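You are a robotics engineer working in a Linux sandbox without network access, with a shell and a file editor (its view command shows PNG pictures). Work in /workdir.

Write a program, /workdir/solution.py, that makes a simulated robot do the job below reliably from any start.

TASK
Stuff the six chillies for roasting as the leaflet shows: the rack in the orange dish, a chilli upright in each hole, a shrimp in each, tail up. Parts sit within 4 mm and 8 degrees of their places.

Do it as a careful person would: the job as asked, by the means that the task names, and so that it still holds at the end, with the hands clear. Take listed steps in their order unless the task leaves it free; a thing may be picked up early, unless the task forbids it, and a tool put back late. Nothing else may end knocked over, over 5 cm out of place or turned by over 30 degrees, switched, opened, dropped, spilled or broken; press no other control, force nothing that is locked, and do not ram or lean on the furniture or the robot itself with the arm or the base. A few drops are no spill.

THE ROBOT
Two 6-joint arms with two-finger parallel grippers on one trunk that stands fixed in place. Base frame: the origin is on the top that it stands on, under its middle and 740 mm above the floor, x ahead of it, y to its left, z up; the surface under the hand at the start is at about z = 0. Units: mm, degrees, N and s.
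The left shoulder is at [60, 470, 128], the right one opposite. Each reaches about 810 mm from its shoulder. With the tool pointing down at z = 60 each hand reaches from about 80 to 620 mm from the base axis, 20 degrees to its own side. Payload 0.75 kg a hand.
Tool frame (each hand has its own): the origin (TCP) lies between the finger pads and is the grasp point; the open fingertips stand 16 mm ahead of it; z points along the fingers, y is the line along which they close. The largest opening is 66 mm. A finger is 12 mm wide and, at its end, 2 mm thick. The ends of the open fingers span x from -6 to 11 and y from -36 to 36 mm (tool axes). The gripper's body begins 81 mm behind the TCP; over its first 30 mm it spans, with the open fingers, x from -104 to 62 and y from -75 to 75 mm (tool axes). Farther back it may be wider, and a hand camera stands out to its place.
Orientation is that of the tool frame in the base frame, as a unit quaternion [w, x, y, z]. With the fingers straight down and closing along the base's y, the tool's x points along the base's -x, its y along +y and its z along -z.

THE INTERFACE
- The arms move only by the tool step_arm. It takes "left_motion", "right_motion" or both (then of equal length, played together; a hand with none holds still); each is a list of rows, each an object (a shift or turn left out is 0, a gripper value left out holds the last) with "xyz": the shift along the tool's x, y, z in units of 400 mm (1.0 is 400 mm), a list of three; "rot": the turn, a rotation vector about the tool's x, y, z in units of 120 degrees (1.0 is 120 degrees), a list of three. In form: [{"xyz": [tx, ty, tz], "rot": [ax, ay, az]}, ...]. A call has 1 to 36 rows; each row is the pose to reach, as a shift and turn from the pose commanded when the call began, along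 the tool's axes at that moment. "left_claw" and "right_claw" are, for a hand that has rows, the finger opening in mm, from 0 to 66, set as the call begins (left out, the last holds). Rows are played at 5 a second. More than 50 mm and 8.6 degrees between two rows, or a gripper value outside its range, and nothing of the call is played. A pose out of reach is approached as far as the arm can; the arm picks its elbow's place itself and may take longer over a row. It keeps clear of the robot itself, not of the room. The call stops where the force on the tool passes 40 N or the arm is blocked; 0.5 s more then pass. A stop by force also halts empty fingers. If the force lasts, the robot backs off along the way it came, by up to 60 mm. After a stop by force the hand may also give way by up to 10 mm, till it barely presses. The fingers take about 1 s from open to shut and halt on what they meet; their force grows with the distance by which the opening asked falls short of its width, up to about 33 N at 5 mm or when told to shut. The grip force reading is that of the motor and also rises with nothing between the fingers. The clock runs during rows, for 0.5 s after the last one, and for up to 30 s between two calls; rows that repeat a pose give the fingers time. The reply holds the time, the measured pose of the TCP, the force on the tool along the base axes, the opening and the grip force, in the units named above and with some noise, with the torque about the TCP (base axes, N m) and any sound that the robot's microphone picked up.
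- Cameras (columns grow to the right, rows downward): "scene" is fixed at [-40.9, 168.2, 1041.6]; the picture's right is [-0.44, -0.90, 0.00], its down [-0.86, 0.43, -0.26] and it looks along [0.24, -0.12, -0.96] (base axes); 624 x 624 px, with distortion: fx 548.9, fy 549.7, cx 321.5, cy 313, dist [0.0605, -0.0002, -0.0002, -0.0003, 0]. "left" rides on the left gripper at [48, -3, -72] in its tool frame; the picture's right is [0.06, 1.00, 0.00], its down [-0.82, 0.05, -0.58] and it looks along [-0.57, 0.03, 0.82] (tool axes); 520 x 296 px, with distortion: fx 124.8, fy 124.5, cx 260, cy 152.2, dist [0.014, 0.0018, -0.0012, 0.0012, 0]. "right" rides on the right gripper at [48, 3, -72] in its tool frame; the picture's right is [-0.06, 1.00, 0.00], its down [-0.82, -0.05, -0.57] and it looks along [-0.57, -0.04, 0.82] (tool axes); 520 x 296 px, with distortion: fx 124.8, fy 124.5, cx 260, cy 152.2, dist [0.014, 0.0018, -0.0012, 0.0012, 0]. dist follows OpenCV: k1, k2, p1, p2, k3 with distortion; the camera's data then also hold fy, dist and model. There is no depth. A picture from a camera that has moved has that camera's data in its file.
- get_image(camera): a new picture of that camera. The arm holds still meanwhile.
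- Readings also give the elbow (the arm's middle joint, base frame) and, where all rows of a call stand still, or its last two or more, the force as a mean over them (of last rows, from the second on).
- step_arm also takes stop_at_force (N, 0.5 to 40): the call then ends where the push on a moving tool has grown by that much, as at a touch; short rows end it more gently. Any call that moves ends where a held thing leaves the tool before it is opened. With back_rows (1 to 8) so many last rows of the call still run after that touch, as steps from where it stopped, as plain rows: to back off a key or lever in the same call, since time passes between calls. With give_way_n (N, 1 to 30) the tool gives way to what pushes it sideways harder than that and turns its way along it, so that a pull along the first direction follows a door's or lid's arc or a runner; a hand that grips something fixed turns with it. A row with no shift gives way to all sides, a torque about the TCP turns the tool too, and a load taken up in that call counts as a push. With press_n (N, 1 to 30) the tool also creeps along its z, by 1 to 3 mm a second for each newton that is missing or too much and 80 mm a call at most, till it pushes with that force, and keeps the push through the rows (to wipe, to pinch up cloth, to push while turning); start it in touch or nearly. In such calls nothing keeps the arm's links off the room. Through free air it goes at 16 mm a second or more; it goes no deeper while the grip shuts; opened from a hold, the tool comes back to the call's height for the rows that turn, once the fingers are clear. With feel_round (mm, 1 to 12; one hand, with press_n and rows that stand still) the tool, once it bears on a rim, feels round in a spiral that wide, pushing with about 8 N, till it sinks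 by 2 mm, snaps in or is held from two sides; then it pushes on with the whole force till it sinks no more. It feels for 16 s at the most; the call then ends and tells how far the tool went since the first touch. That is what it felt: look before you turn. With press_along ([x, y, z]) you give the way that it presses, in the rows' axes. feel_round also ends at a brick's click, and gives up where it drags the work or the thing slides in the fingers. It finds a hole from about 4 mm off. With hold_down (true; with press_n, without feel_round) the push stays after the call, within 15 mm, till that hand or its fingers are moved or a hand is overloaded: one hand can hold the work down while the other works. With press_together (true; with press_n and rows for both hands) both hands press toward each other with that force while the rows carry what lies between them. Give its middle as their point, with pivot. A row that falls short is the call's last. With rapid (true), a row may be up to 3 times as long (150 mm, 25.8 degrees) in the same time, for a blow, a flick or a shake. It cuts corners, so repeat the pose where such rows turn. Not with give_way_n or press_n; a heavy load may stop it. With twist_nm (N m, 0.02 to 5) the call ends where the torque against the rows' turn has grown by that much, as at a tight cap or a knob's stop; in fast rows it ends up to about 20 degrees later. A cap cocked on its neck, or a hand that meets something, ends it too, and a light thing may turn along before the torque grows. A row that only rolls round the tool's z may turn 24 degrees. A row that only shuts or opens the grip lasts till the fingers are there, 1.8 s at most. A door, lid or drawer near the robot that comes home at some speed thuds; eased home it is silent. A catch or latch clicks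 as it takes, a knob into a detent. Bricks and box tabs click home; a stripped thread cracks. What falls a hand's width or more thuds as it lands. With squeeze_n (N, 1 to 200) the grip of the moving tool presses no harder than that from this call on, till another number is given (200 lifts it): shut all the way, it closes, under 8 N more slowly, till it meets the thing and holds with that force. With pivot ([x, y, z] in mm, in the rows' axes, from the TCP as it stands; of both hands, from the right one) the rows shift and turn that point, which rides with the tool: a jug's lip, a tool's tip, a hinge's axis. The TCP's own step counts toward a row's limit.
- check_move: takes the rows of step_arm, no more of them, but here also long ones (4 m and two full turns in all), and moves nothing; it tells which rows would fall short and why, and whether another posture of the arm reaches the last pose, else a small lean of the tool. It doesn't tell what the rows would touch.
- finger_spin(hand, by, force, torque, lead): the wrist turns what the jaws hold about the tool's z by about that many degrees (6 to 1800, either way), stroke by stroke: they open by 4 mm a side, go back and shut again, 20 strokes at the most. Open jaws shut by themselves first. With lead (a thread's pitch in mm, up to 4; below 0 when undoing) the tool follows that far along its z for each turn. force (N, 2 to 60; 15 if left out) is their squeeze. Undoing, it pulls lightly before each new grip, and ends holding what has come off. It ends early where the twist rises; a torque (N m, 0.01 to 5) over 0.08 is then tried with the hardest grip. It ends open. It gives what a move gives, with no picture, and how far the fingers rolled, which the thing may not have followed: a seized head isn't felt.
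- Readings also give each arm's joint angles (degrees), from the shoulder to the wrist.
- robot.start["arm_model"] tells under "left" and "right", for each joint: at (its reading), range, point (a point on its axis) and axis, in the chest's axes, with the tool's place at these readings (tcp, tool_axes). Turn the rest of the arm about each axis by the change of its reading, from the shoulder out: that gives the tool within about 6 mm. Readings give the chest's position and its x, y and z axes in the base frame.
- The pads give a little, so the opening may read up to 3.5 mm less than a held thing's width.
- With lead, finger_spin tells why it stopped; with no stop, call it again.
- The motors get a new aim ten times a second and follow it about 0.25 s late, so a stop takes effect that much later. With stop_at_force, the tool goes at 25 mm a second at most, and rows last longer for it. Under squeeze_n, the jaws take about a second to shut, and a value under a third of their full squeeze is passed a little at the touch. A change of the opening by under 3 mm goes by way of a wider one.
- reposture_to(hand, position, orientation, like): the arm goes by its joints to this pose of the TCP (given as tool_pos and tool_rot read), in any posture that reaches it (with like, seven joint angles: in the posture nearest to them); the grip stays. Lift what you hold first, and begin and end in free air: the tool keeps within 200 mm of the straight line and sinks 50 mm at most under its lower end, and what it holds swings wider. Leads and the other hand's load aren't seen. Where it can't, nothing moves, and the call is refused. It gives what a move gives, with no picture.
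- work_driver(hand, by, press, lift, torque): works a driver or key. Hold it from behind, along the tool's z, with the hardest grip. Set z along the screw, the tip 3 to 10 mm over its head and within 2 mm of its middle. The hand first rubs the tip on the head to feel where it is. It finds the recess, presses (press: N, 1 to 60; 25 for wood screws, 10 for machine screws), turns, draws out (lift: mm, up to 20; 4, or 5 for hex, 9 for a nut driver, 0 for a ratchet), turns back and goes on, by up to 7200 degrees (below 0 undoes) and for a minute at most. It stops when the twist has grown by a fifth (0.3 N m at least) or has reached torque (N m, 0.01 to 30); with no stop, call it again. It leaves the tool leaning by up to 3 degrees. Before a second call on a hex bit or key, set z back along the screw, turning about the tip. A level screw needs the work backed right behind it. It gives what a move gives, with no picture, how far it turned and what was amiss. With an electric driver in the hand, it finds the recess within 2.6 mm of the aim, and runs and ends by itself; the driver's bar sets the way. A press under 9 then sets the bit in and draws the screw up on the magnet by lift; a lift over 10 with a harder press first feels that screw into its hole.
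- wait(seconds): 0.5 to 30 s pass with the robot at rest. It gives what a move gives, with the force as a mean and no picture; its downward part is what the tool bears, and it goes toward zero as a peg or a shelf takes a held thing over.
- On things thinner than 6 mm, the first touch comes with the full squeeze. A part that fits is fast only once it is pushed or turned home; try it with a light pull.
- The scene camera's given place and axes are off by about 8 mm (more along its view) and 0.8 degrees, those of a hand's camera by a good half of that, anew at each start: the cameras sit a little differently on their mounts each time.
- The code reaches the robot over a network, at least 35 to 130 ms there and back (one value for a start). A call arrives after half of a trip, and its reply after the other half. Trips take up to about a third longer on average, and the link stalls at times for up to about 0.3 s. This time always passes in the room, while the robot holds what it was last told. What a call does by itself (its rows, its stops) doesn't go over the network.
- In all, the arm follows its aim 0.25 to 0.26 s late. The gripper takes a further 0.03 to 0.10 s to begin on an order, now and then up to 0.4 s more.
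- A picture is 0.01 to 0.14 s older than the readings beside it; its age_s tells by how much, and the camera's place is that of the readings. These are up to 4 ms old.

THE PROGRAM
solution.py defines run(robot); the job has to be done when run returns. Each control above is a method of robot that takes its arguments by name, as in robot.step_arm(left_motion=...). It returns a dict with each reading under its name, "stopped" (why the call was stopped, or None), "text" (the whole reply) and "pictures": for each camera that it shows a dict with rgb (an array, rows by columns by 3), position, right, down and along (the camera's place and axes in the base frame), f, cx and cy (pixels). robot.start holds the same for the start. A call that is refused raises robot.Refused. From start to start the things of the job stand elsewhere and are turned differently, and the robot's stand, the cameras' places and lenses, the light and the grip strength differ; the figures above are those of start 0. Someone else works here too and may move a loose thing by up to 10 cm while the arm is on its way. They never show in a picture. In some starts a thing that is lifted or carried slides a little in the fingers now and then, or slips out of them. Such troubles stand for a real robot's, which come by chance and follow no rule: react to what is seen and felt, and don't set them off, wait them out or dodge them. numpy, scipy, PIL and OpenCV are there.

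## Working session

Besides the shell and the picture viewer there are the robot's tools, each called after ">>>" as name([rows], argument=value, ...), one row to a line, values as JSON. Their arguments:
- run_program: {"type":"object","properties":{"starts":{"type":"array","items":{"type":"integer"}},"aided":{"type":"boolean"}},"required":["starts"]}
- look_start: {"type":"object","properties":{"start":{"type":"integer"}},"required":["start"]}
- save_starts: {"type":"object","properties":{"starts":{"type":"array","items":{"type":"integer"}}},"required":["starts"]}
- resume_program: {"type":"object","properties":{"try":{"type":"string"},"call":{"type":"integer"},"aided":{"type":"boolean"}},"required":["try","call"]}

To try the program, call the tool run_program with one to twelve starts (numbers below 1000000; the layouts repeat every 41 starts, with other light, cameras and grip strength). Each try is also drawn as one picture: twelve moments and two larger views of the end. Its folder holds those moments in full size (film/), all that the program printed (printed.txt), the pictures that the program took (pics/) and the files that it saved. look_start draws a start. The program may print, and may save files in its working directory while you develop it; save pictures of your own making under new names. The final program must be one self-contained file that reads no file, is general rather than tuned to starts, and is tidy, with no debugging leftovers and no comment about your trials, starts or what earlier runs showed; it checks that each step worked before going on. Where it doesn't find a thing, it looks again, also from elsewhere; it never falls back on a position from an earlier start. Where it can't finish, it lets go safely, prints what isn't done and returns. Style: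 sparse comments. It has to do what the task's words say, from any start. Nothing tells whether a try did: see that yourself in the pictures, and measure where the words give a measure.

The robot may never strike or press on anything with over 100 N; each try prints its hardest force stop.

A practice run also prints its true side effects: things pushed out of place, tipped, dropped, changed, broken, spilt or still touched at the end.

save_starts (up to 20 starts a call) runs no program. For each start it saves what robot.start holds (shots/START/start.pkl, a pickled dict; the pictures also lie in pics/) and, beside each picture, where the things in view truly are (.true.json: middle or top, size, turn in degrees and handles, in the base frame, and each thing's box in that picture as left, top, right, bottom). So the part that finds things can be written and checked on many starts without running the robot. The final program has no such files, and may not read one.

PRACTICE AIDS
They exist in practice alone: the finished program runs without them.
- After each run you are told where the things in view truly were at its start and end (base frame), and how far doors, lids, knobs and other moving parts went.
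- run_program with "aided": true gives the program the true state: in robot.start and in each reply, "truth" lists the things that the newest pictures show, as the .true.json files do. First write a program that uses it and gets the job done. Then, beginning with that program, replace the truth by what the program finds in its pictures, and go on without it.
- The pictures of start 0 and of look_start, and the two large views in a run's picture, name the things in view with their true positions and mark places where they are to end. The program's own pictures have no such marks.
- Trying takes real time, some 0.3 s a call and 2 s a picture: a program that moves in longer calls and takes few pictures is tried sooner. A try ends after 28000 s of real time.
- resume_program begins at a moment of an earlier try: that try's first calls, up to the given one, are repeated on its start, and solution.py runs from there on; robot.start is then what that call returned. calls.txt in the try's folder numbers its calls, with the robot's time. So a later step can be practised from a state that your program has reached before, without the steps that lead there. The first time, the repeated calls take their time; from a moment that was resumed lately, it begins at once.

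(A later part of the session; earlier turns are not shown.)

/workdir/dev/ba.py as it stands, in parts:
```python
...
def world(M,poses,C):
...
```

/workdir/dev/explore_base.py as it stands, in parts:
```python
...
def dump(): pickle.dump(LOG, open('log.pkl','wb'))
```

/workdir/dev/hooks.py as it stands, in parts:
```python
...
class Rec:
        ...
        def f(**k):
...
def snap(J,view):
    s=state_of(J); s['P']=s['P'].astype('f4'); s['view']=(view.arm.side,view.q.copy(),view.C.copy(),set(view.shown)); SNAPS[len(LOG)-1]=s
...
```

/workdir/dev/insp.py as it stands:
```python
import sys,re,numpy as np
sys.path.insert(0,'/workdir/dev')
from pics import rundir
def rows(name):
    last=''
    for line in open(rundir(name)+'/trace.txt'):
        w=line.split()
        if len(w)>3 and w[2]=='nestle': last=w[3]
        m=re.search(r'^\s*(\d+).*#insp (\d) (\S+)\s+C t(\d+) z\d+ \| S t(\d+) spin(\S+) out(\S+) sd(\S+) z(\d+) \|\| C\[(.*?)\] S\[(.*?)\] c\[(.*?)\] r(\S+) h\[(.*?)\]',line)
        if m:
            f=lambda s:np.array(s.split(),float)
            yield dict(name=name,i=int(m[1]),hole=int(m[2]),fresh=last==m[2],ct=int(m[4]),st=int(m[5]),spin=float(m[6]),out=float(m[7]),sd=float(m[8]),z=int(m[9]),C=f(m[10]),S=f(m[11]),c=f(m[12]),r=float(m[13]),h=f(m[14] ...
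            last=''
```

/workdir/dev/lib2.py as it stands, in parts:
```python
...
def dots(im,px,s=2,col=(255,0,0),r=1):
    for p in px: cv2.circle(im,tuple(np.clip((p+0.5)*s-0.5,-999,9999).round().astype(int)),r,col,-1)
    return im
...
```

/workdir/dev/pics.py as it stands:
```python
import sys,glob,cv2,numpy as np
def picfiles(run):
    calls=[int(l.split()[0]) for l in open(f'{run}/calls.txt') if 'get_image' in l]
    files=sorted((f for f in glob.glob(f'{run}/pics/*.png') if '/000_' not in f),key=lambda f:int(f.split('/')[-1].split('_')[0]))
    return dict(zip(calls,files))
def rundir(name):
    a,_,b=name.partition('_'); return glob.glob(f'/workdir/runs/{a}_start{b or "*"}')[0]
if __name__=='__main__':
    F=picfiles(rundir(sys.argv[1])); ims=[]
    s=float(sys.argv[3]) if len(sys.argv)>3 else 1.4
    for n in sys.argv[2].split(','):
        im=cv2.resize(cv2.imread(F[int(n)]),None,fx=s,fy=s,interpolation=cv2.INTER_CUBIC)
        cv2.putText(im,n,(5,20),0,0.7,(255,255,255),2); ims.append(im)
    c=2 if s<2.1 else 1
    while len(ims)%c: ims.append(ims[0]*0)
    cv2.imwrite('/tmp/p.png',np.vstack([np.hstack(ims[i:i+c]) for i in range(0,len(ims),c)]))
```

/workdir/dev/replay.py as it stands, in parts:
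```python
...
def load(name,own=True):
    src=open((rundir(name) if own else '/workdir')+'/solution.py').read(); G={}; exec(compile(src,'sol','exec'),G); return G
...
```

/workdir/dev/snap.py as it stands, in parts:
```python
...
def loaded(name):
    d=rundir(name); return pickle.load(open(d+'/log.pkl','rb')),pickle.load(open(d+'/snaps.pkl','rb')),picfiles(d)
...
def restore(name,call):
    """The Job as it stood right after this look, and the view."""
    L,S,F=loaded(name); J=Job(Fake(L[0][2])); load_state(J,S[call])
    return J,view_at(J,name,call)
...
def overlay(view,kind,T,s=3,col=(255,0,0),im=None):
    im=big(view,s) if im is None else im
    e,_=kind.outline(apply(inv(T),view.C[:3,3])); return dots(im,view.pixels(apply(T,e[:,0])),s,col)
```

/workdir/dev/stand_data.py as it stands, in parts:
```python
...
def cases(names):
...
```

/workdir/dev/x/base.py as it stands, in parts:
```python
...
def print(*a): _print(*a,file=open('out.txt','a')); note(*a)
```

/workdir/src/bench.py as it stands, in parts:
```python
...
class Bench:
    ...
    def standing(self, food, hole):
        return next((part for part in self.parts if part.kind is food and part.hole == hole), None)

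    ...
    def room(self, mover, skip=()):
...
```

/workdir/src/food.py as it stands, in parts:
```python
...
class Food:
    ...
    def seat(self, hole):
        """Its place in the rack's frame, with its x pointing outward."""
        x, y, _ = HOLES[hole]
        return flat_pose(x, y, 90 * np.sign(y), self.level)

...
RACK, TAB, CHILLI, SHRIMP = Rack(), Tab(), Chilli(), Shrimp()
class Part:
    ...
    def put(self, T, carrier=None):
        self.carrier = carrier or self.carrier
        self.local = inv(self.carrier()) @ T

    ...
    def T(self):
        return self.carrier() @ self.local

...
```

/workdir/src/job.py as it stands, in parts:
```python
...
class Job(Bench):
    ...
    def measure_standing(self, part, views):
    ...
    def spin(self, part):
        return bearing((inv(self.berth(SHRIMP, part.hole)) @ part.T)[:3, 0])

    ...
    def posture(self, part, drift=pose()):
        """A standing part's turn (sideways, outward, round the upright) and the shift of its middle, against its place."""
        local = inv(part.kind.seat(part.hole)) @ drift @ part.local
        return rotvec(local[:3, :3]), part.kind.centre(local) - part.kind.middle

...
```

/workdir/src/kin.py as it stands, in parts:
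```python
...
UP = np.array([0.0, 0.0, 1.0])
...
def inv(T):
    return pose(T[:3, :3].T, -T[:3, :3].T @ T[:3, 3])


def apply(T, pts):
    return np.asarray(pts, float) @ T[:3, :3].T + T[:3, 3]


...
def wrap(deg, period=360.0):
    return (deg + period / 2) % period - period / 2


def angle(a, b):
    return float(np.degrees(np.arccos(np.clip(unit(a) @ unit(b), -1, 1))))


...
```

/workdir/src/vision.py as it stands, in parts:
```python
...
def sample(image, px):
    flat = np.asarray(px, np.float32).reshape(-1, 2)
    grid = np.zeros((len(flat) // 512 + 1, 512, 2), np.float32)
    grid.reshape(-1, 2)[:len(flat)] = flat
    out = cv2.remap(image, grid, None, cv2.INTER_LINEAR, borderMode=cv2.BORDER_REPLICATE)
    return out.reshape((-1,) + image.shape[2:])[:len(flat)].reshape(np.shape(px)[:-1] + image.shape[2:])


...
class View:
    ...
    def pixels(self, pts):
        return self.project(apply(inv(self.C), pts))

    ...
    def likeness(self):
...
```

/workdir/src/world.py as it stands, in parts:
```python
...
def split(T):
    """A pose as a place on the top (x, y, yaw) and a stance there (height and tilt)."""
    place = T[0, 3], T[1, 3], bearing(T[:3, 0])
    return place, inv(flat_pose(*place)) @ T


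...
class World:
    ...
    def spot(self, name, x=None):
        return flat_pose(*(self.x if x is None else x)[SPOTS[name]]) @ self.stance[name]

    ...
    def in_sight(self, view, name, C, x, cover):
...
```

View /tmp/p.png

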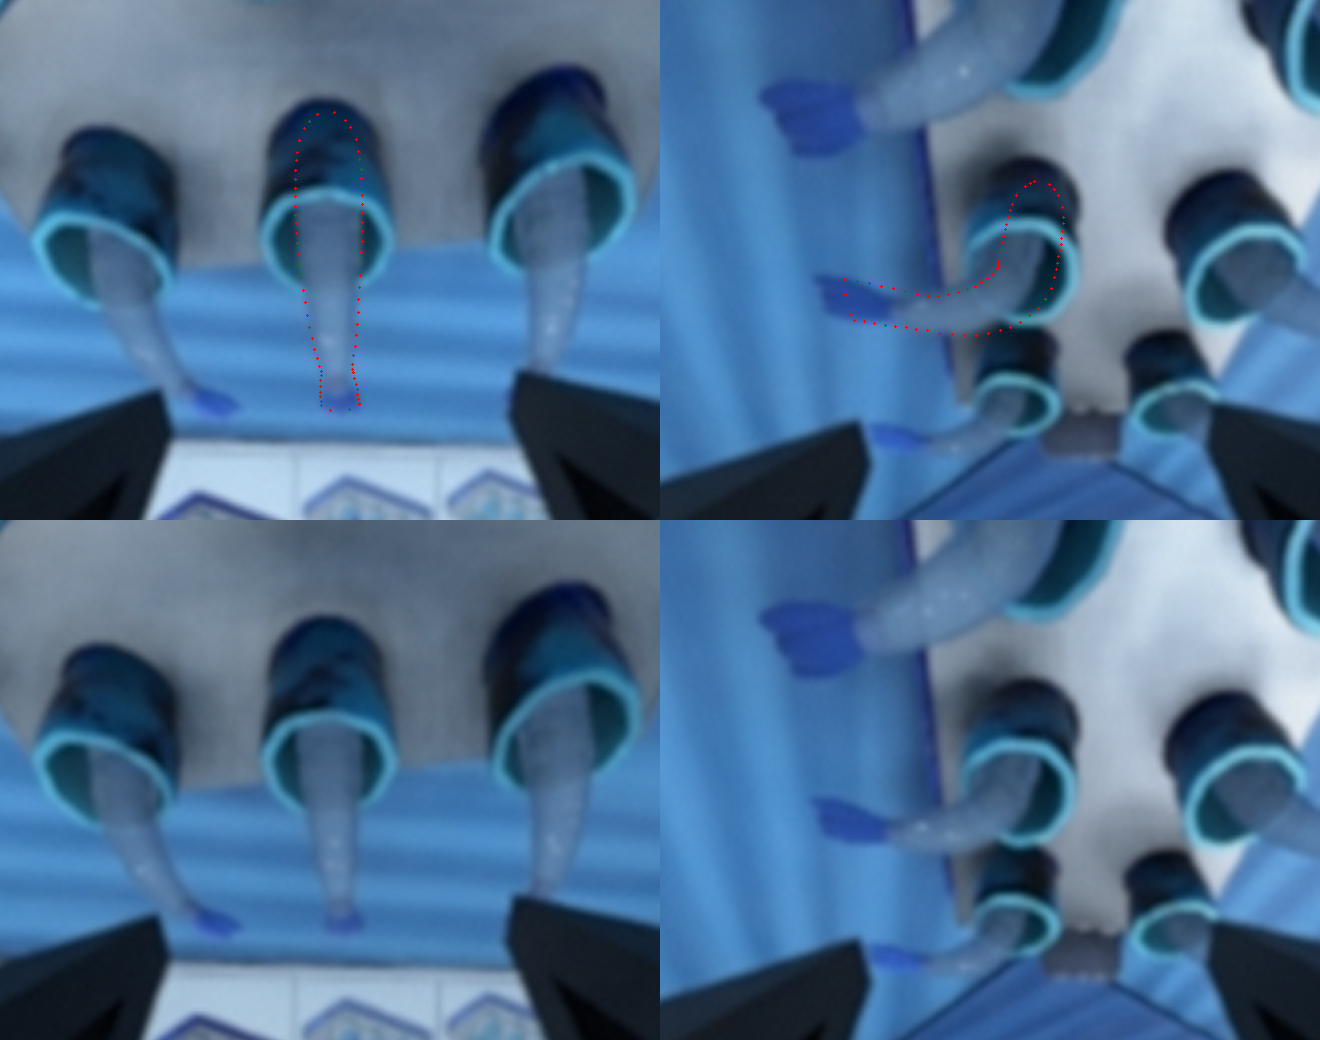

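```bash
cd /workdir && python3 - <<'EOF'
import sys; sys.path.insert(0,'/workdir/dev')
from insp import *
for n in '4 6 8 10 11 13'.split():
    R=[r for r in rows('027_'+n)]
    e=np.array([[r['c'][0]-r['out'],r['c'][1]+r['sd']*(1 if r['hole']<3 else -1),r['c'][2]+69.5-r['z'],(r['S'][2]-r['spin']+180)%360-180] for r in R])
    print(n,len(R),'mean',e.mean(0).round(1),'sd',e.std(0).round(1),'bad',[(r['i'],r['hole'],x.round().tolist()) for r,x in zip(R,e) if np.abs(x[:3]).max()>2.2 or abs(x[3])>6][:9])
EOF
sed -n 1,233p src/vision.py | grep -v "^$" | sed -n 1,135p
```

```text
4 92 mean [-0.  -0.   0.  -0.1] sd [0.7 0.7 0.5 1. ] bad []
6 98 mean [ 0.  -0.1 -0.  -0.2] sd [0.6 0.6 0.5 0.9] bad []
8 105 mean [-0.3  0.3 -0.2  0.4] sd [1.1 0.8 0.9 1.1] bad [(484, 1, [-5.0, 2.0, 3.0, 2.0]), (586, 0, [-2.0, -1.0, -0.0, 0.0]), (607, 1, [-5.0, -0.0, 0.0, 2.0]), (628, 1, [-6.0, -1.0, -0.0, -2.0]), (1617, 4, [1.0, 3.0, 2.0, 5.0]), (2171, 2, [1.0, -1.0, -2.0, 0.0]), (2183, 5, [-1.0, 1.0, -3.0, 2.0])]
10 106 mean [ 0.   0.1 -0.3  0. ] sd [0.7 0.6 0.6 1. ] bad [(1085, 4, [-1.0, 2.0, 1.0, 0.0])]
11 95 mean [-0.1  0.  -0.2 -0. ] sd [0.8 0.8 0.6 1. ] bad [(429, 5, [-1.0, 3.0, 0.0, 3.0]), (457, 5, [-1.0, 1.0, -3.0, -1.0]), (1160, 5, [-1.0, -2.0, 2.0, 1.0]), (1961, 5, [-3.0, 2.0, 1.0, 1.0])]
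13 91 mean [-0.1  0.1 -0.2  0.2] sd [0.9 0.8 0.7 1.3] bad [(402, 4, [2.0, -3.0, -3.0, 3.0]), (590, 0, [-3.0, 1.0, -0.0, 0.0]), (698, 2, [-3.0, -0.0, -1.0, -0.0]), (968, 3, [1.0, 3.0, 0.0, 1.0]), (1154, 2, [-2.0, 0.0, -0.0, -0.0]), (2144, 3, [-0.0, -2.0, 2.0, -0.0])]
# ---------------------------------------------------------------- pictures
def sample(image, px):
    flat = np.asarray(px, np.float32).reshape(-1, 2)
    grid = np.zeros((len(flat) // 512 + 1, 512, 2), np.float32)
    grid.reshape(-1, 2)[:len(flat)] = flat
    out = cv2.remap(image, grid, None, cv2.INTER_LINEAR, borderMode=cv2.BORDER_REPLICATE)
    return out.reshape((-1,) + image.shape[2:])[:len(flat)].reshape(np.shape(px)[:-1] + image.shape[2:])
def ramp(value, low, high):
    return np.clip((value - low) / (high - low), 0, 1)
def disc(size):
    return cv2.getStructuringElement(cv2.MORPH_ELLIPSE, (size, size))
def structure(image):
    scale = 8 * (60 + image.mean(axis=2, keepdims=True))
    gx, gy = cv2.Sobel(image, -1, 1, 0) / scale, cv2.Sobel(image, -1, 0, 1) / scale
    return np.dstack([(gx * gx).sum(2), 2 * (gx * gy).sum(2), (gy * gy).sum(2)])
def find_edges(image, px, normal, reach):
    """Offset along each normal of the clearest edge nearby, and its contrast. In a grey image, only rises count."""
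    s = np.arange(-reach - 1.5, reach + 1.51, 0.5)
    side = normal[:, ::-1] * [1, -1]
    line = px[:, None] + s[None, :, None] * normal[:, None]
    profile = sum(sample(image, line + k * side[:, None]) for k in (-1, 0, 1)) / 3
    step = profile[:, 4:] - profile[:, :-4]
    if image.ndim == 2:
        g = np.maximum(step, 0)
    else:
        g = np.linalg.norm(step, axis=2) / (60 + profile.mean(axis=(1, 2)))[:, None]
    s = s[3:-3]
    before, here, after = g[:, :-2], g[:, 1:-1], g[:, 2:]
    score = np.sqrt(here) * ((here >= before) & (here > after)) * np.exp(-0.5 * (s / reach) ** 2)
    rows, k = np.arange(len(px)), score.argmax(axis=1)
    a, b, c = before[rows, k], here[rows, k], after[rows, k]
    offset = s[k] + 0.25 * np.clip((c - a) / np.maximum(2 * b - a - c, 1e-6), -1, 1)
    return offset, b * (score[rows, k] > 0)
def best_of_draws(score, cov, rounds=6, draws=300):
    """Cross-entropy search for the highest score, round zero."""
    rng = np.random.default_rng(0)
    values, vectors = np.linalg.eigh(cov)
    root = vectors * np.sqrt(np.maximum(values, 0))
    mean, spread = np.zeros(len(cov)), np.eye(len(cov))
    for k in range(rounds):
        Z = mean + rng.standard_normal((draws * (1 if k else 3), len(cov))) @ np.linalg.cholesky(spread).T
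        Z[0] = mean
        elite = Z[np.argsort(0.15 * (Z * Z).sum(1) - score(Z @ root.T))[:draws // 12]]
        mean, spread = elite.mean(0), 1.2 * np.cov(elite.T) + 0.002 * np.eye(len(cov))
    return root @ elite[0]
def untwisted(pts, twists):
    """Camera-frame points as they are seen after each of these camera motions."""
    return (pts[None] - twists[:, None, 3:]) @ Rotation.from_rotvec(twists[:, :3], degrees=True).as_matrix()
class View:
    """A picture from a hand's camera, whose pose is C."""
    def __init__(self, arm, pic):
        self.arm, self.opening = arm, arm.opening
        self.rgb = np.asarray(pic["rgb"], np.float32)
        self.soft = cv2.GaussianBlur(self.rgb, (0, 0), 0.6)
        self.size = np.array(self.rgb.shape[1::-1])
        self.focal = np.array([pic["f"], pic.get("fy", pic["f"])], float)
        self.centre = np.array([pic["cx"], pic["cy"]], float)
        self.dist = np.asarray(pic.get("dist", np.zeros(5)), float)
        axes = Rotation.from_matrix(np.array([pic["right"], pic["down"], pic["along"]], float).T).as_matrix()
        self.q = arm.chain.nearest(pose(axes, pic["position"]) @ inv(MOUNTS[arm.side]), arm.q)
        self.C = arm.camera(self.q, arm.error)[0]
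        self.mask_fingers()
    def from_hand(self):
        """The same picture, with the tool's frame for the world's."""
        view = copy(self)
        view.C = self.arm.mount
        return view
    def project(self, pts):
        z = np.maximum(pts[..., 2], 0.3 * np.hypot(pts[..., 0], pts[..., 1]) + 1e-6)
        x, y = pts[..., 0] / z, pts[..., 1] / z
        k1, k2, p1, p2, k3 = self.dist
        r2 = x * x + y * y
        k = 1 + r2 * (k1 + r2 * (k2 + r2 * k3))
        u = x * k + 2 * p1 * x * y + p2 * (r2 + 2 * x * x)
        v = y * k + p1 * (r2 + 2 * y * y) + 2 * p2 * x * y
        return np.stack([u, v], -1) * self.focal + self.centre
    def pixels(self, pts):
        return self.project(apply(inv(self.C), pts))
    def clear(self, px, margin=3):
        inside = np.all((px >= margin) & (px <= self.size - 1 - margin), axis=-1)
        return inside & (sample(self.fingers, px) < 0.5)
    def mask_fingers(self):
        mask, to_camera = np.zeros(self.rgb.shape[:2], np.float32), inv(self.arm.mount)
        for s in (1, -1):
            corners = np.array([[-22.8, 6.1, -44], [-0.7, 0, 16], [9.5, 0, 16], [19.5, 22, -34]])
            back, b, a, d = self.project(apply(to_camera, (corners + [0, self.opening / 2, 0]) * [1, s, 1]))
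            outline = [b, a, d, d + [s * 400, 0], [d[0] + s * 400, 400], b + 3 * (back - b)]
            cv2.fillPoly(mask, [np.round(outline).astype(np.int32)], 1)
        mask[255:] = 1
        self.fingers = cv2.dilate(mask, np.ones((5, 5)))
    def trace(self, edges, to_camera):
        """Edge points in the camera's frame, their pixels, and the edges' normals in the picture."""
        pts = apply(to_camera, edges[:, 0])
        px = self.project(pts)
        along = unit(self.project(pts + 0.5 * edges[:, 1] @ to_camera[:3, :3].T) - px + 1e-9)
        return pts, px, along[:, ::-1] * [1, -1]
    def slopes(self, pts, normal):
        """Pixels along each normal per unit of the camera's motion."""
        n = normal * self.focal / pts[:, 2:]
        a = np.c_[n, -(n * pts[:, :2]).sum(1) / pts[:, 2]]
        return np.c_[np.radians(np.cross(a, pts)), -a]
    @cached_property
    def gradients(self):
        return structure(cv2.GaussianBlur(self.rgb, (0, 0), 1.2)) * (1 - self.fingers[..., None])
    def edge_strength(self, px, normal):
        terms = np.stack([normal[..., 0] ** 2, normal[..., 0] * normal[..., 1], normal[..., 1] ** 2], -1)
        strength = np.sqrt(np.maximum((sample(self.gradients, px) * terms).sum(-1), 0))
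        return np.minimum(strength / 0.07, 1) * np.all((px >= 0) & (px < self.size), axis=-1)
    @cached_property
    def colours(self):
        """Redness, yellowness and brightness, as logarithms, against those of the wooden top."""
        r, g, b = np.log(self.soft + 8).transpose(2, 0, 1)
        tones = np.dstack([r - g, g - b, g])
        some = tones[::3, ::3][self.fingers[::3, ::3] == 0]
        wood = some[(np.abs(some[:, 0] - 0.35) < 0.2) & (some[:, 1] > 0.42) & (some[:, 1] < 1.0) & (some[:, 2] > 4)]
        return tones - (np.median(wood, axis=0) if len(wood) > 100 else np.float32([0.34, 0.55, 4.9]))
    @cached_property
    def glow(self):
        return 0.04 * np.sqrt(self.soft[..., 0] + self.soft[..., 1])
    @cached_property
    def redness(self):
        return 0.3 * np.tanh((self.colours[..., 0] - 0.6 * self.colours[..., 1]) / 0.4)
    @cached_property
    def likeness(self):
        red, yellow, light = self.colours.transpose(2, 0, 1)
        pale = ramp(-yellow, 0.14, 0.3) * ramp(-red, 0.07, 0.15) * ramp(light, -0.9, -0.6)
        skin = ramp(yellow, 0.15, 0.4) * ramp(-np.abs(red + 0.1), -0.42, -0.32) * (1 - self.fingers)
        blotches = np.maximum(cv2.morphologyEx(light, cv2.MORPH_BLACKHAT, disc(15)), 2 * cv2.morphologyEx(light, cv2.MORPH_TOPHAT, disc(7)))
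        skin = np.maximum(skin, ramp(blotches, 0.5, 0.8) * cv2.dilate(skin, disc(15)))
        return {"orange": ramp(red, 0.2, 0.45), "pale": pale, "white": pale * ramp(light, 0.1, 0.3),
                "green": ramp(-red, 0.25, 0.4) * ramp(yellow, 0.0, 0.3),
                "yellow": cv2.morphologyEx(skin, cv2.MORPH_CLOSE, disc(5)),
                "red": ramp(red, 0.08, 0.22),
                "flesh": ramp(-np.abs(red + 0.11), -0.15, -0.08) * ramp(-np.abs(yellow + 0.24), -0.19, -0.12),
                "brown": ramp(-yellow, 0.03, 0.13) * ramp(-light, 0.02, 0.16) * ramp(-np.abs(red - 0.05), -0.22, -0.12)}
```

```bash
cd /workdir && cat dev/stand_data.py; cat dev/lib2.py | head -20; ls dev | tr '\n' ' '; sed -n 160,233p src/vision.py | grep -n "def " 
```

```text
exec(open('/workdir/dev/snap.py').read())
def cases(names):
    for name in names:
        tr=open(rundir(name)+'/trace.txt').read().split('\n'); S=loaded(name)[1]; begin=None
        for l in tr:
            w=l.split()
            if len(w)>3 and w[2]=='inspect': begin,hole=int(w[0]),int(w[3])
            if len(w)>2 and w[2]=='fits' and begin is not None:
                calls=[k for k in sorted(S) if begin<k<=int(w[0]) and 'rack' in S[k]['view'][3]]
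                if len(calls)<2: continue
                J,_=restore(name,calls[-1]); views=[view_at(J,name,k) for k in calls]
                r=[t for k in calls for t in S[k]['truth'] if t['name']=='chilli rack'][-1]; a=np.radians(r['yaw']); X=np.array([np.cos(a),np.sin(a)]); X*=np.sign(-X[1]); Y=np.array([-X[1],X[0]])
                s=1 if hole<3 else -1; H=np.array(r['centre'][:2])+HOLES[hole][0]*X+HOLES[hole][1]*Y; tc=ts=None
                for t in [t for k in calls for t in S[k]['truth']]:
                    c=np.array(t['centre']); yaw=np.radians(t['yaw'])
                    if t['name'][0]=='h' and np.linalg.norm(c[:2]-H)<12: tc=dict(tilt=t['tilt'],z=c[2],out=(c[:2]-H)@Y*s,sd=-s*(c[:2]-H)@X,size=t['size'])
                    if t['name'][0]=='w' and c[2]>50 and np.linalg.norm(c[:2]-20*np.array([np.cos(yaw),np.sin(yaw)])-H)<20:
                        ts=dict(tilt=t['tilt'],spin=wrap(t['yaw']-bearing(s*Y)),out=(c[:2]-H)@Y*s-18,sd=-s*(c[:2]-H)@X,z=c[2])
                yield name,calls,J,views,hole,tc,ts
import pickle, sys, glob, json, os, time
sys.path.insert(0,'/workdir/dev')
from mont import mont
for f in os.environ.get('PARTS','kin arm room vision world').split(): exec(open(f'/workdir/src/{f}.py').read())
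np.set_printoptions(precision=2, suppress=True, linewidth=200)
TN={'dish':'roasting dish','rack':'chilli rack','chilli board':'chilli board','shrimp board':'shrimp board'}
def bgr(a): return np.ascontiguousarray(np.clip(a,0,255).astype(np.uint8)[...,::-1])
def tpose(t): return flat_pose(t['centre'][0],t['centre'][1],t['yaw'])
def named(tr,n): return [t for t in tr if t['name']==n]
class Fake:
    def __init__(s,start): s.start=start
def events(run):
    """yields (index, kind, side, data)"""
    LOG=pickle.load(open(f'/workdir/runs/{run}/log.pkl','rb'))
    for i,e in enumerate(LOG):
        if len(e)==4: yield i,{'start':'start','step':'step','pic':'pic'}[e[0]],e[1],e[3]
        elif e[0]=='start': yield i,'start',None,e[2]
        elif e[0]=='get_image': yield i,'pic',e[1]['camera'],e[2]
        else: yield i,'step',None,e[2]
def big(view,s=2): return cv2.resize(bgr(view.rgb),None,fx=s,fy=s,interpolation=cv2.INTER_CUBIC)
005_start0.pkl 005_start3.pkl 005_start38.pkl 005_start9.pkl aid.py ba.py ba2.py ba2_state.pkl brief.py build.sh cal.pkl e1.py e10.py e11.py e12.py e2.py e3.py e4.py e5.py e6.py e7.py e8.py e9.py errG.pkl errfit.py errmodel.py events.py explore_base.py feas.py finger.pkl fingerfit.py fric.py held.py held2.py hist.py hooks.py insp.py layouts.py leaf.pkl lib.py lib2.py mock.py mont.py pics.py rackmove.py rackwalk.py replay.py snap.py stand_data.py steps.py sub.py t.py t1.py t2.py t3.py t4.py t5.py t6.py t7.py u1.py u2.py u3.py u4.py u5.py u6.py u7.py u8.py v0.py v1.py v2.py v3.py v4.py x 9:    def scan(self, stencils, edges, z, cell, turns, low, high, apart):
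41:def stencil_grid(radius, cell):
46:def balanced(inside, outside, weight=1.0):
50:def segment(a, b, spacing=6.0):
57:def circle(centre, radius, n=18):
63:def rectangle(half_x, half_y, z, corner, skip=0.0, spacing=6.0):
71:def finger_edges(opening):
```

```bash
cd /workdir && export OMP_NUM_THREADS=1 && cat > dev/w1.py <<'EOF'
exec(open('/workdir/dev/stand_data.py').read())
out=[]
for name,calls,J,views,hole,tc,ts in cases(sys.argv[2:]):
    p=J.standing(SHRIMP,hole)
    if p is None or ts is None: continue
    t0=time.time(); f=J.measure_standing(p,views[:2]); dt=time.time()-t0; p.put(f.T); turn,c=J.posture(p)
    e=np.array([c[0]-ts['out'],c[1]-ts['sd'],c[2]+69.5-ts['z'],wrap(J.spin(p)-ts['spin']),angle(f.T[:3,2],UP)-ts['tilt']])
    red=np.array([sample(v.likeness['red'],v.pixels(apply(f.T,np.vstack([SHRIMP.shape.centres[16:],SHRIMP.shape.centres[-1]+np.outer([3,6,9],SHRIMP.shape.along[-1])])))) for v in views[:2]])
    out.append(dict(name=name,call=calls[-1],hole=hole,e=e,q=f.quality,n=f.count,red=red,dt=dt,head=(inv(J.world.spot('rack')@SHRIMP.seat(hole))@f.T)[:3,3],ts=ts,nv=len(views)))
pickle.dump(out,open(sys.argv[1],'wb'))
EOF
time (python3 dev/w1.py /tmp/a.pkl 027_4 027_8 027_10 & python3 dev/w1.py /tmp/b.pkl 027_6 027_11 027_13; wait)
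cat > dev/w2.py <<'EOF'
import pickle,numpy as np
np.set_printoptions(precision=1,suppress=True,linewidth=200)
R=pickle.load(open('/tmp/a.pkl','rb'))+pickle.load(open('/tmp/b.pkl','rb'))
E=np.array([r['e'] for r in R]); bad=(np.abs(E[:,:3]).max(1)>2.2)|(np.abs(E[:,3])>5)|(np.abs(E[:,4])>4.5); q=np.array([r['q'] for r in R])
print(len(R),'bad',bad.sum(),'mean',E[~bad].mean(0).round(2).tolist(),'sd',E[~bad].std(0).round(2).tolist(),'q pct',np.percentile(q[~bad],[0,1,5,25,50]).round(2).tolist(),'dt',np.mean([r['dt'] for r in R]).round(2))
print('red',np.mean([r['red'] for r,b in zip(R,bad) if not b],(0,1)))
for r,b in zip(R,bad):
    if b: print(r['name'],r['call'],r['hole'],r['e'],'q%.2f'%r['q'],'n',r['n'],'head',r['head'],'tilt',r['ts']['tilt'],'z',r['ts']['z'])
EOF
python3 dev/w2.py
```

```text
587 bad 24 mean [-0.04, 0.08, -0.13, 0.05, 0.4] sd [0.7, 0.68, 0.6, 1.0, 1.33] q pct [0.64, 0.71, 0.75, 0.79, 0.83] dt 0.18
red [0.  0.  0.  0.  0.  0.  0.  0.  0.  0.1 0.5 0.7 0.8 0.9 0.9 0.9 0.8 0.2 0.1 0. ]
027_8 484 1 [-4.9  2.2  2.9  2.7  7.4] q0.67 n 76 head [10.8 -2.  -3. ] tilt 10 z 67.0
027_8 586 0 [-2.3 -0.6 -0.4  0.2  2.6] q0.79 n 96 head [0.2 1.3 1.1] tilt 6 z 68.0
027_8 607 1 [-4.9 -0.   0.3  1.2  0.8] q0.69 n 93 head [-5.7 -3.9  2.1] tilt 11 z 68.0
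027_8 628 1 [-5.9 -1.3 -0.2 -1.6 -2.1] q0.67 n 91 head [-3.1  0.8  0.1] tilt 10 z 67.0
027_8 1617 4 [0.6 2.5 2.2 5.1 2.4] q0.79 n 80 head [3.1 0.6 1.9] tilt 4 z 71.0
027_8 2171 2 [ 0.6 -0.9 -2.4  0.5  3.7] q0.82 n 92 head [ 1.6  1.7 -0.5] tilt 4 z 69.0
027_8 2183 5 [-1.   1.  -2.7  1.8  3.6] q0.80 n 97 head [-0.  -2.9 -0. ] tilt 8 z 68.0
027_10 748 3 [-1.1  1.1  0.6 -2.5  5.2] q0.85 n 86 head [-2.9  3.7  3.1] tilt 13 z 69.0
027_10 1085 4 [-0.9  2.4  0.6  0.2 -1.8] q0.79 n 97 head [1.9 3.2 1. ] tilt 5 z 69.0
027_10 2174 3 [ 0.1  0.5  0.   1.2 -4.8] q0.73 n 81 head [ 5.9  0.  -0.4] tilt 8 z 68.0
027_11 429 5 [-0.7  2.7  0.   0.4 -0. ] q0.79 n 97 head [-2.5  0.2  1.6] tilt 18 z 73.0
027_11 457 5 [-1.3  1.3 -2.6 -0.8  1.2] q0.81 n 85 head [ 0.8  0.1 -2.1] tilt 6 z 69.0
027_11 565 2 [ 0.   0.2 -2.   1.4 -4.9] q0.83 n 88 head [ 3.7 -0.8 -2. ] tilt 10 z 68.0
027_11 1160 5 [-0.7 -2.3  1.7  1.4  0.4] q0.80 n 75 head [ 1.3 -3.8  2.2] tilt 3 z 71.0
027_11 1922 5 [-0.1 -1.  -0.3 -1.5 -5.8] q0.78 n 79 head [ 4.5 -2.4 -1.4] tilt 8 z 68.0
027_11 1961 5 [-3.3  1.3  0.2  0.3 -0.7] q0.85 n 41 head [-1.1 -0.1 -0.2] tilt 8 z 69.0
027_11 2009 2 [-6.3  2.8  3.5  1.5  2.1] q0.65 n 91 head [-4.4  5.2  4.5] tilt 11 z 66.0
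027_13 402 4 [ 2.3 -3.3 -3.4  1.6  1.1] q0.78 n 89 head [ 2.  -1.8 -0.7] tilt 13 z 69.0
027_13 590 0 [-2.7  0.6 -0.4  0.2  0.9] q0.84 n 90 head [ 1.   2.2 -0. ] tilt 3 z 71.0
027_13 698 2 [-3.4 -0.1 -0.7 -0.4 -1.8] q0.86 n 90 head [ 0.7  2.3 -0.6] tilt 4 z 69.0
027_13 968 3 [0.7 2.7 0.2 1.8 1.3] q0.78 n 83 head [2.8 2.6 1.3] tilt 8 z 68.0
027_13 1154 2 [-2.4  0.4 -0.4 -0.2  0.7] q0.84 n 89 head [ 0.8  0.4 -0.2] tilt 4 z 71.0
027_13 2122 3 [-3.  -1.  -3.2 -1.8 -1.6] q0.67 n 75 head [-1.3 -1.8 -3.3] tilt 9 z 67.0
027_13 2144 3 [-0.4 -2.3  2.2 -0.1  4.2] q0.78 n 77 head [ 2.2 -3.2  2.1] tilt 4 z 71.0
real	1m17.882s
user	2m12.838s
sys	0m0.978s
```

```bash
cd /workdir && export OMP_NUM_THREADS=1 && grep -E "^ (58[0-9]|590|69[0-8]) .*(look|#insp)" runs/027_start13/trace.txt | cut -c1-200; python3 - <<'EOF'
exec(open('/workdir/dev/snap.py').read())
ims=[]
for name,cs,h in (('027_13',(696,698),2),('027_13',(588,590),0)):
  L,S,F=loaded(name); J2,_=restore(name,next(k for k in sorted(S) if k>cs[1])); p=J2.standing(SHRIMP,h)
  for c in cs:
    J,v=restore(name,c); T=J.world.spot('rack')@p.local
    im=overlay(v,SHRIMP,T,3)
    e=J.world.in_sight(v,'rack',v.C,J.world.x,lambda n:J.room(v.arm,[n])); dots(im,v.pixels(apply(J.world.spot('rack'),e[:,0])),3,(0,255,0))
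    ims.append(np.array(im)[:700,300:1260])
im=np.vstack([np.hstack(ims[:2]),np.hstack(ims[2:4])]); cv2.imwrite('/tmp/p.png',im)
EOF
```

```text
 588  1085s     look left [241.5  92.  160.8] ra[6.1 1.4 0.4] sh[10.   1.5  0.6]  0.0s
 590  1090s     look left [224.   75.4 144.1] ra[6.  1.4 0.4] sh[10.   1.5  0.6]  0.0s
 590  1090s   #insp 0 R0,-1,0  C t4 z40 | S t3 spin0 out1.5 sd-1.3 z71 || C[ 0.  -3.6] S[ 0.6 -3.9  0.2] c[-1.2  1.9  1.1] r-0.2 h[ 0.4  2.2 -0. ] aim [-0.6  0. ]
 696  1255s     look left [224.9 -21.5 159. ] ra[6.7 2.  1.2] sh[9.9 1.5 0.6]  0.0s
 698  1260s     look left [219.  -41.  127.4] ra[6.7 1.8 1. ] sh[9.9 1.5 0.6]  0.0s
 698  1260s   #insp 2 R-1,-2,-1  C t1 z40 | S t4 spin11 out4.8 sd-5.2 z69 || C[0.3 0.6] S[ 1.2  1.8 10.6] c[ 1.4  5.1 -1.2] r1.3 h[-0.4  2.4 -0.7] aim [0. 0.]
```

View /tmp/p.png

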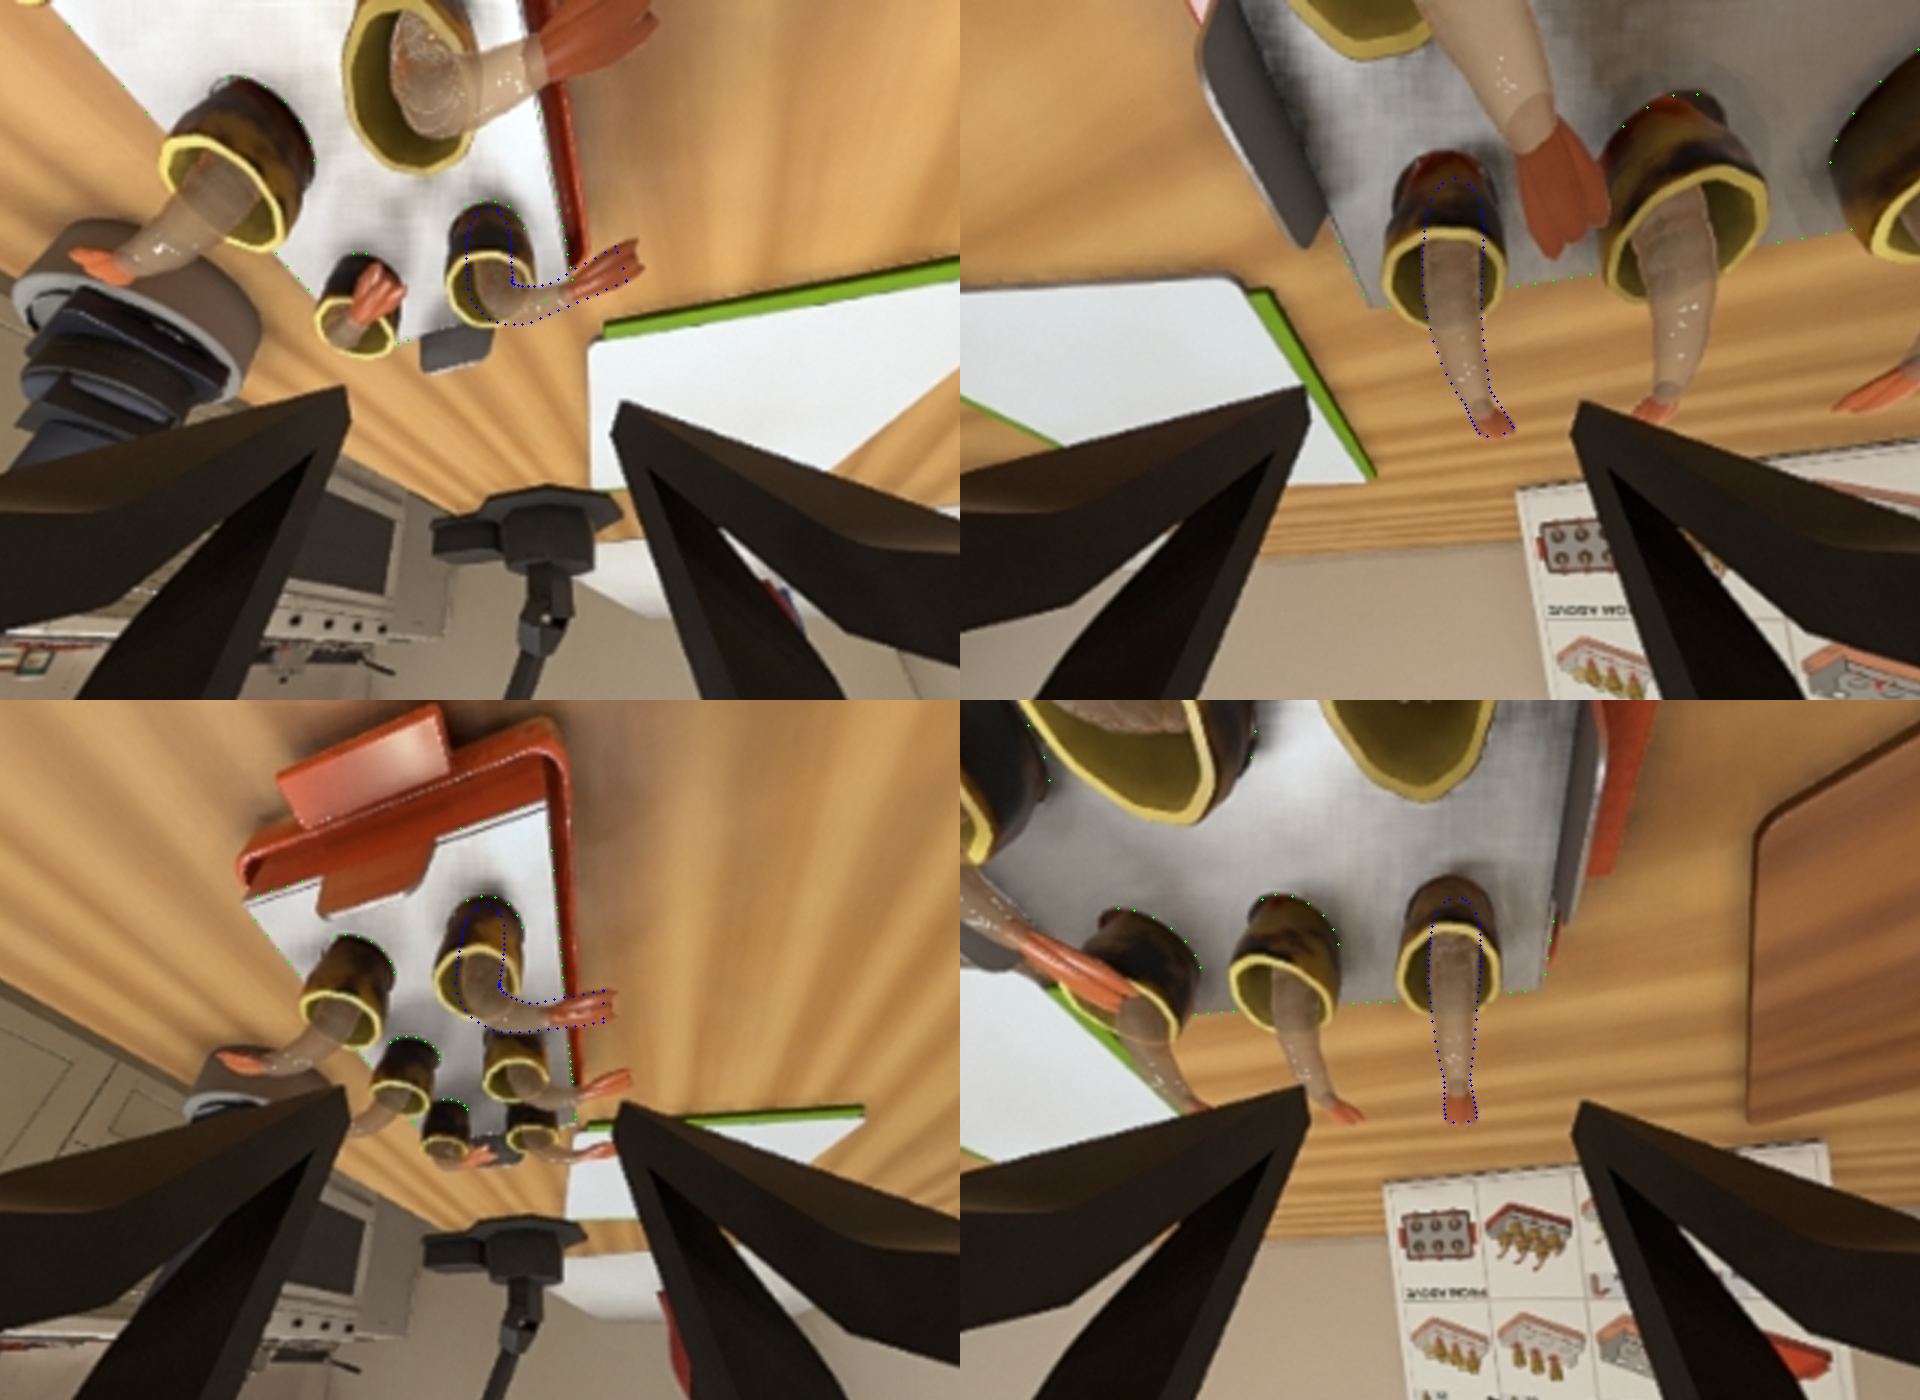

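```bash
cd /workdir; wc -l src/*.py dev/*.py; cat dev/build.sh; ls runs | tail -30
```

```text
   184 src/arm.py
   310 src/bench.py
   128 src/food.py
   649 src/job.py
   154 src/kin.py
   140 src/plan.py
    79 src/room.py
   126 src/shapes.py
   233 src/vision.py
   238 src/world.py
    55 dev/aid.py
    72 dev/ba.py
    76 dev/ba2.py
    12 dev/brief.py
    33 dev/e1.py
    17 dev/e10.py
    23 dev/e11.py
    21 dev/e12.py
    40 dev/e2.py
    33 dev/e3.py
    25 dev/e4.py
    53 dev/e5.py
    42 dev/e6.py
    13 dev/e7.py
    61 dev/e8.py
    50 dev/e9.py
    29 dev/errfit.py
    36 dev/errmodel.py
    45 dev/events.py
    49 dev/explore_base.py
    39 dev/feas.py
    70 dev/fingerfit.py
    11 dev/fric.py
    35 dev/held.py
    34 dev/held2.py
    31 dev/hist.py
   162 dev/hooks.py
    13 dev/insp.py
    13 dev/layouts.py
    33 dev/lib.py
    27 dev/lib2.py
    18 dev/mock.py
    11 dev/mont.py
    16 dev/pics.py
    26 dev/rackmove.py
    11 dev/rackwalk.py
    36 dev/replay.py
    21 dev/snap.py
    19 dev/stand_data.py
    10 dev/steps.py
     6 dev/sub.py
    11 dev/t.py
    27 dev/t1.py
    24 dev/t2.py
    31 dev/t3.py
    29 dev/t4.py
    25 dev/t5.py
    27 dev/t6.py
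    41 dev/t7.py
    16 dev/u1.py
    35 dev/u2.py
    34 dev/u3.py
    20 dev/u4.py
     9 dev/u5.py
    11 dev/u6.py
    14 dev/u7.py
    27 dev/u8.py
     9 dev/v0.py
    14 dev/v1.py
    18 dev/v2.py
    26 dev/v3.py
    11 dev/v4.py
    10 dev/w1.py
     8 dev/w2.py
  4145 total
#!/bin/bash
cd /workdir; (cd src; cat kin.py arm.py room.py vision.py shapes.py world.py food.py plan.py bench.py job.py) > solution.py; [ $# -gt 0 ] && cat "$@" >> solution.py; python3 -m py_compile solution.py
023_start2
023_start3
023_start47
023_start49
023_start5
023_start52
024_start2
024_start3
024_start47
024_start52
024_start7
024_start9
025_start1
025_start3
025_start47
025_start52
025_start7
025_start9
026_start1
026_start3
026_start47
026_start52
026_start7
026_start9
027_start10
027_start11
027_start13
027_start4
027_start6
027_start8
```

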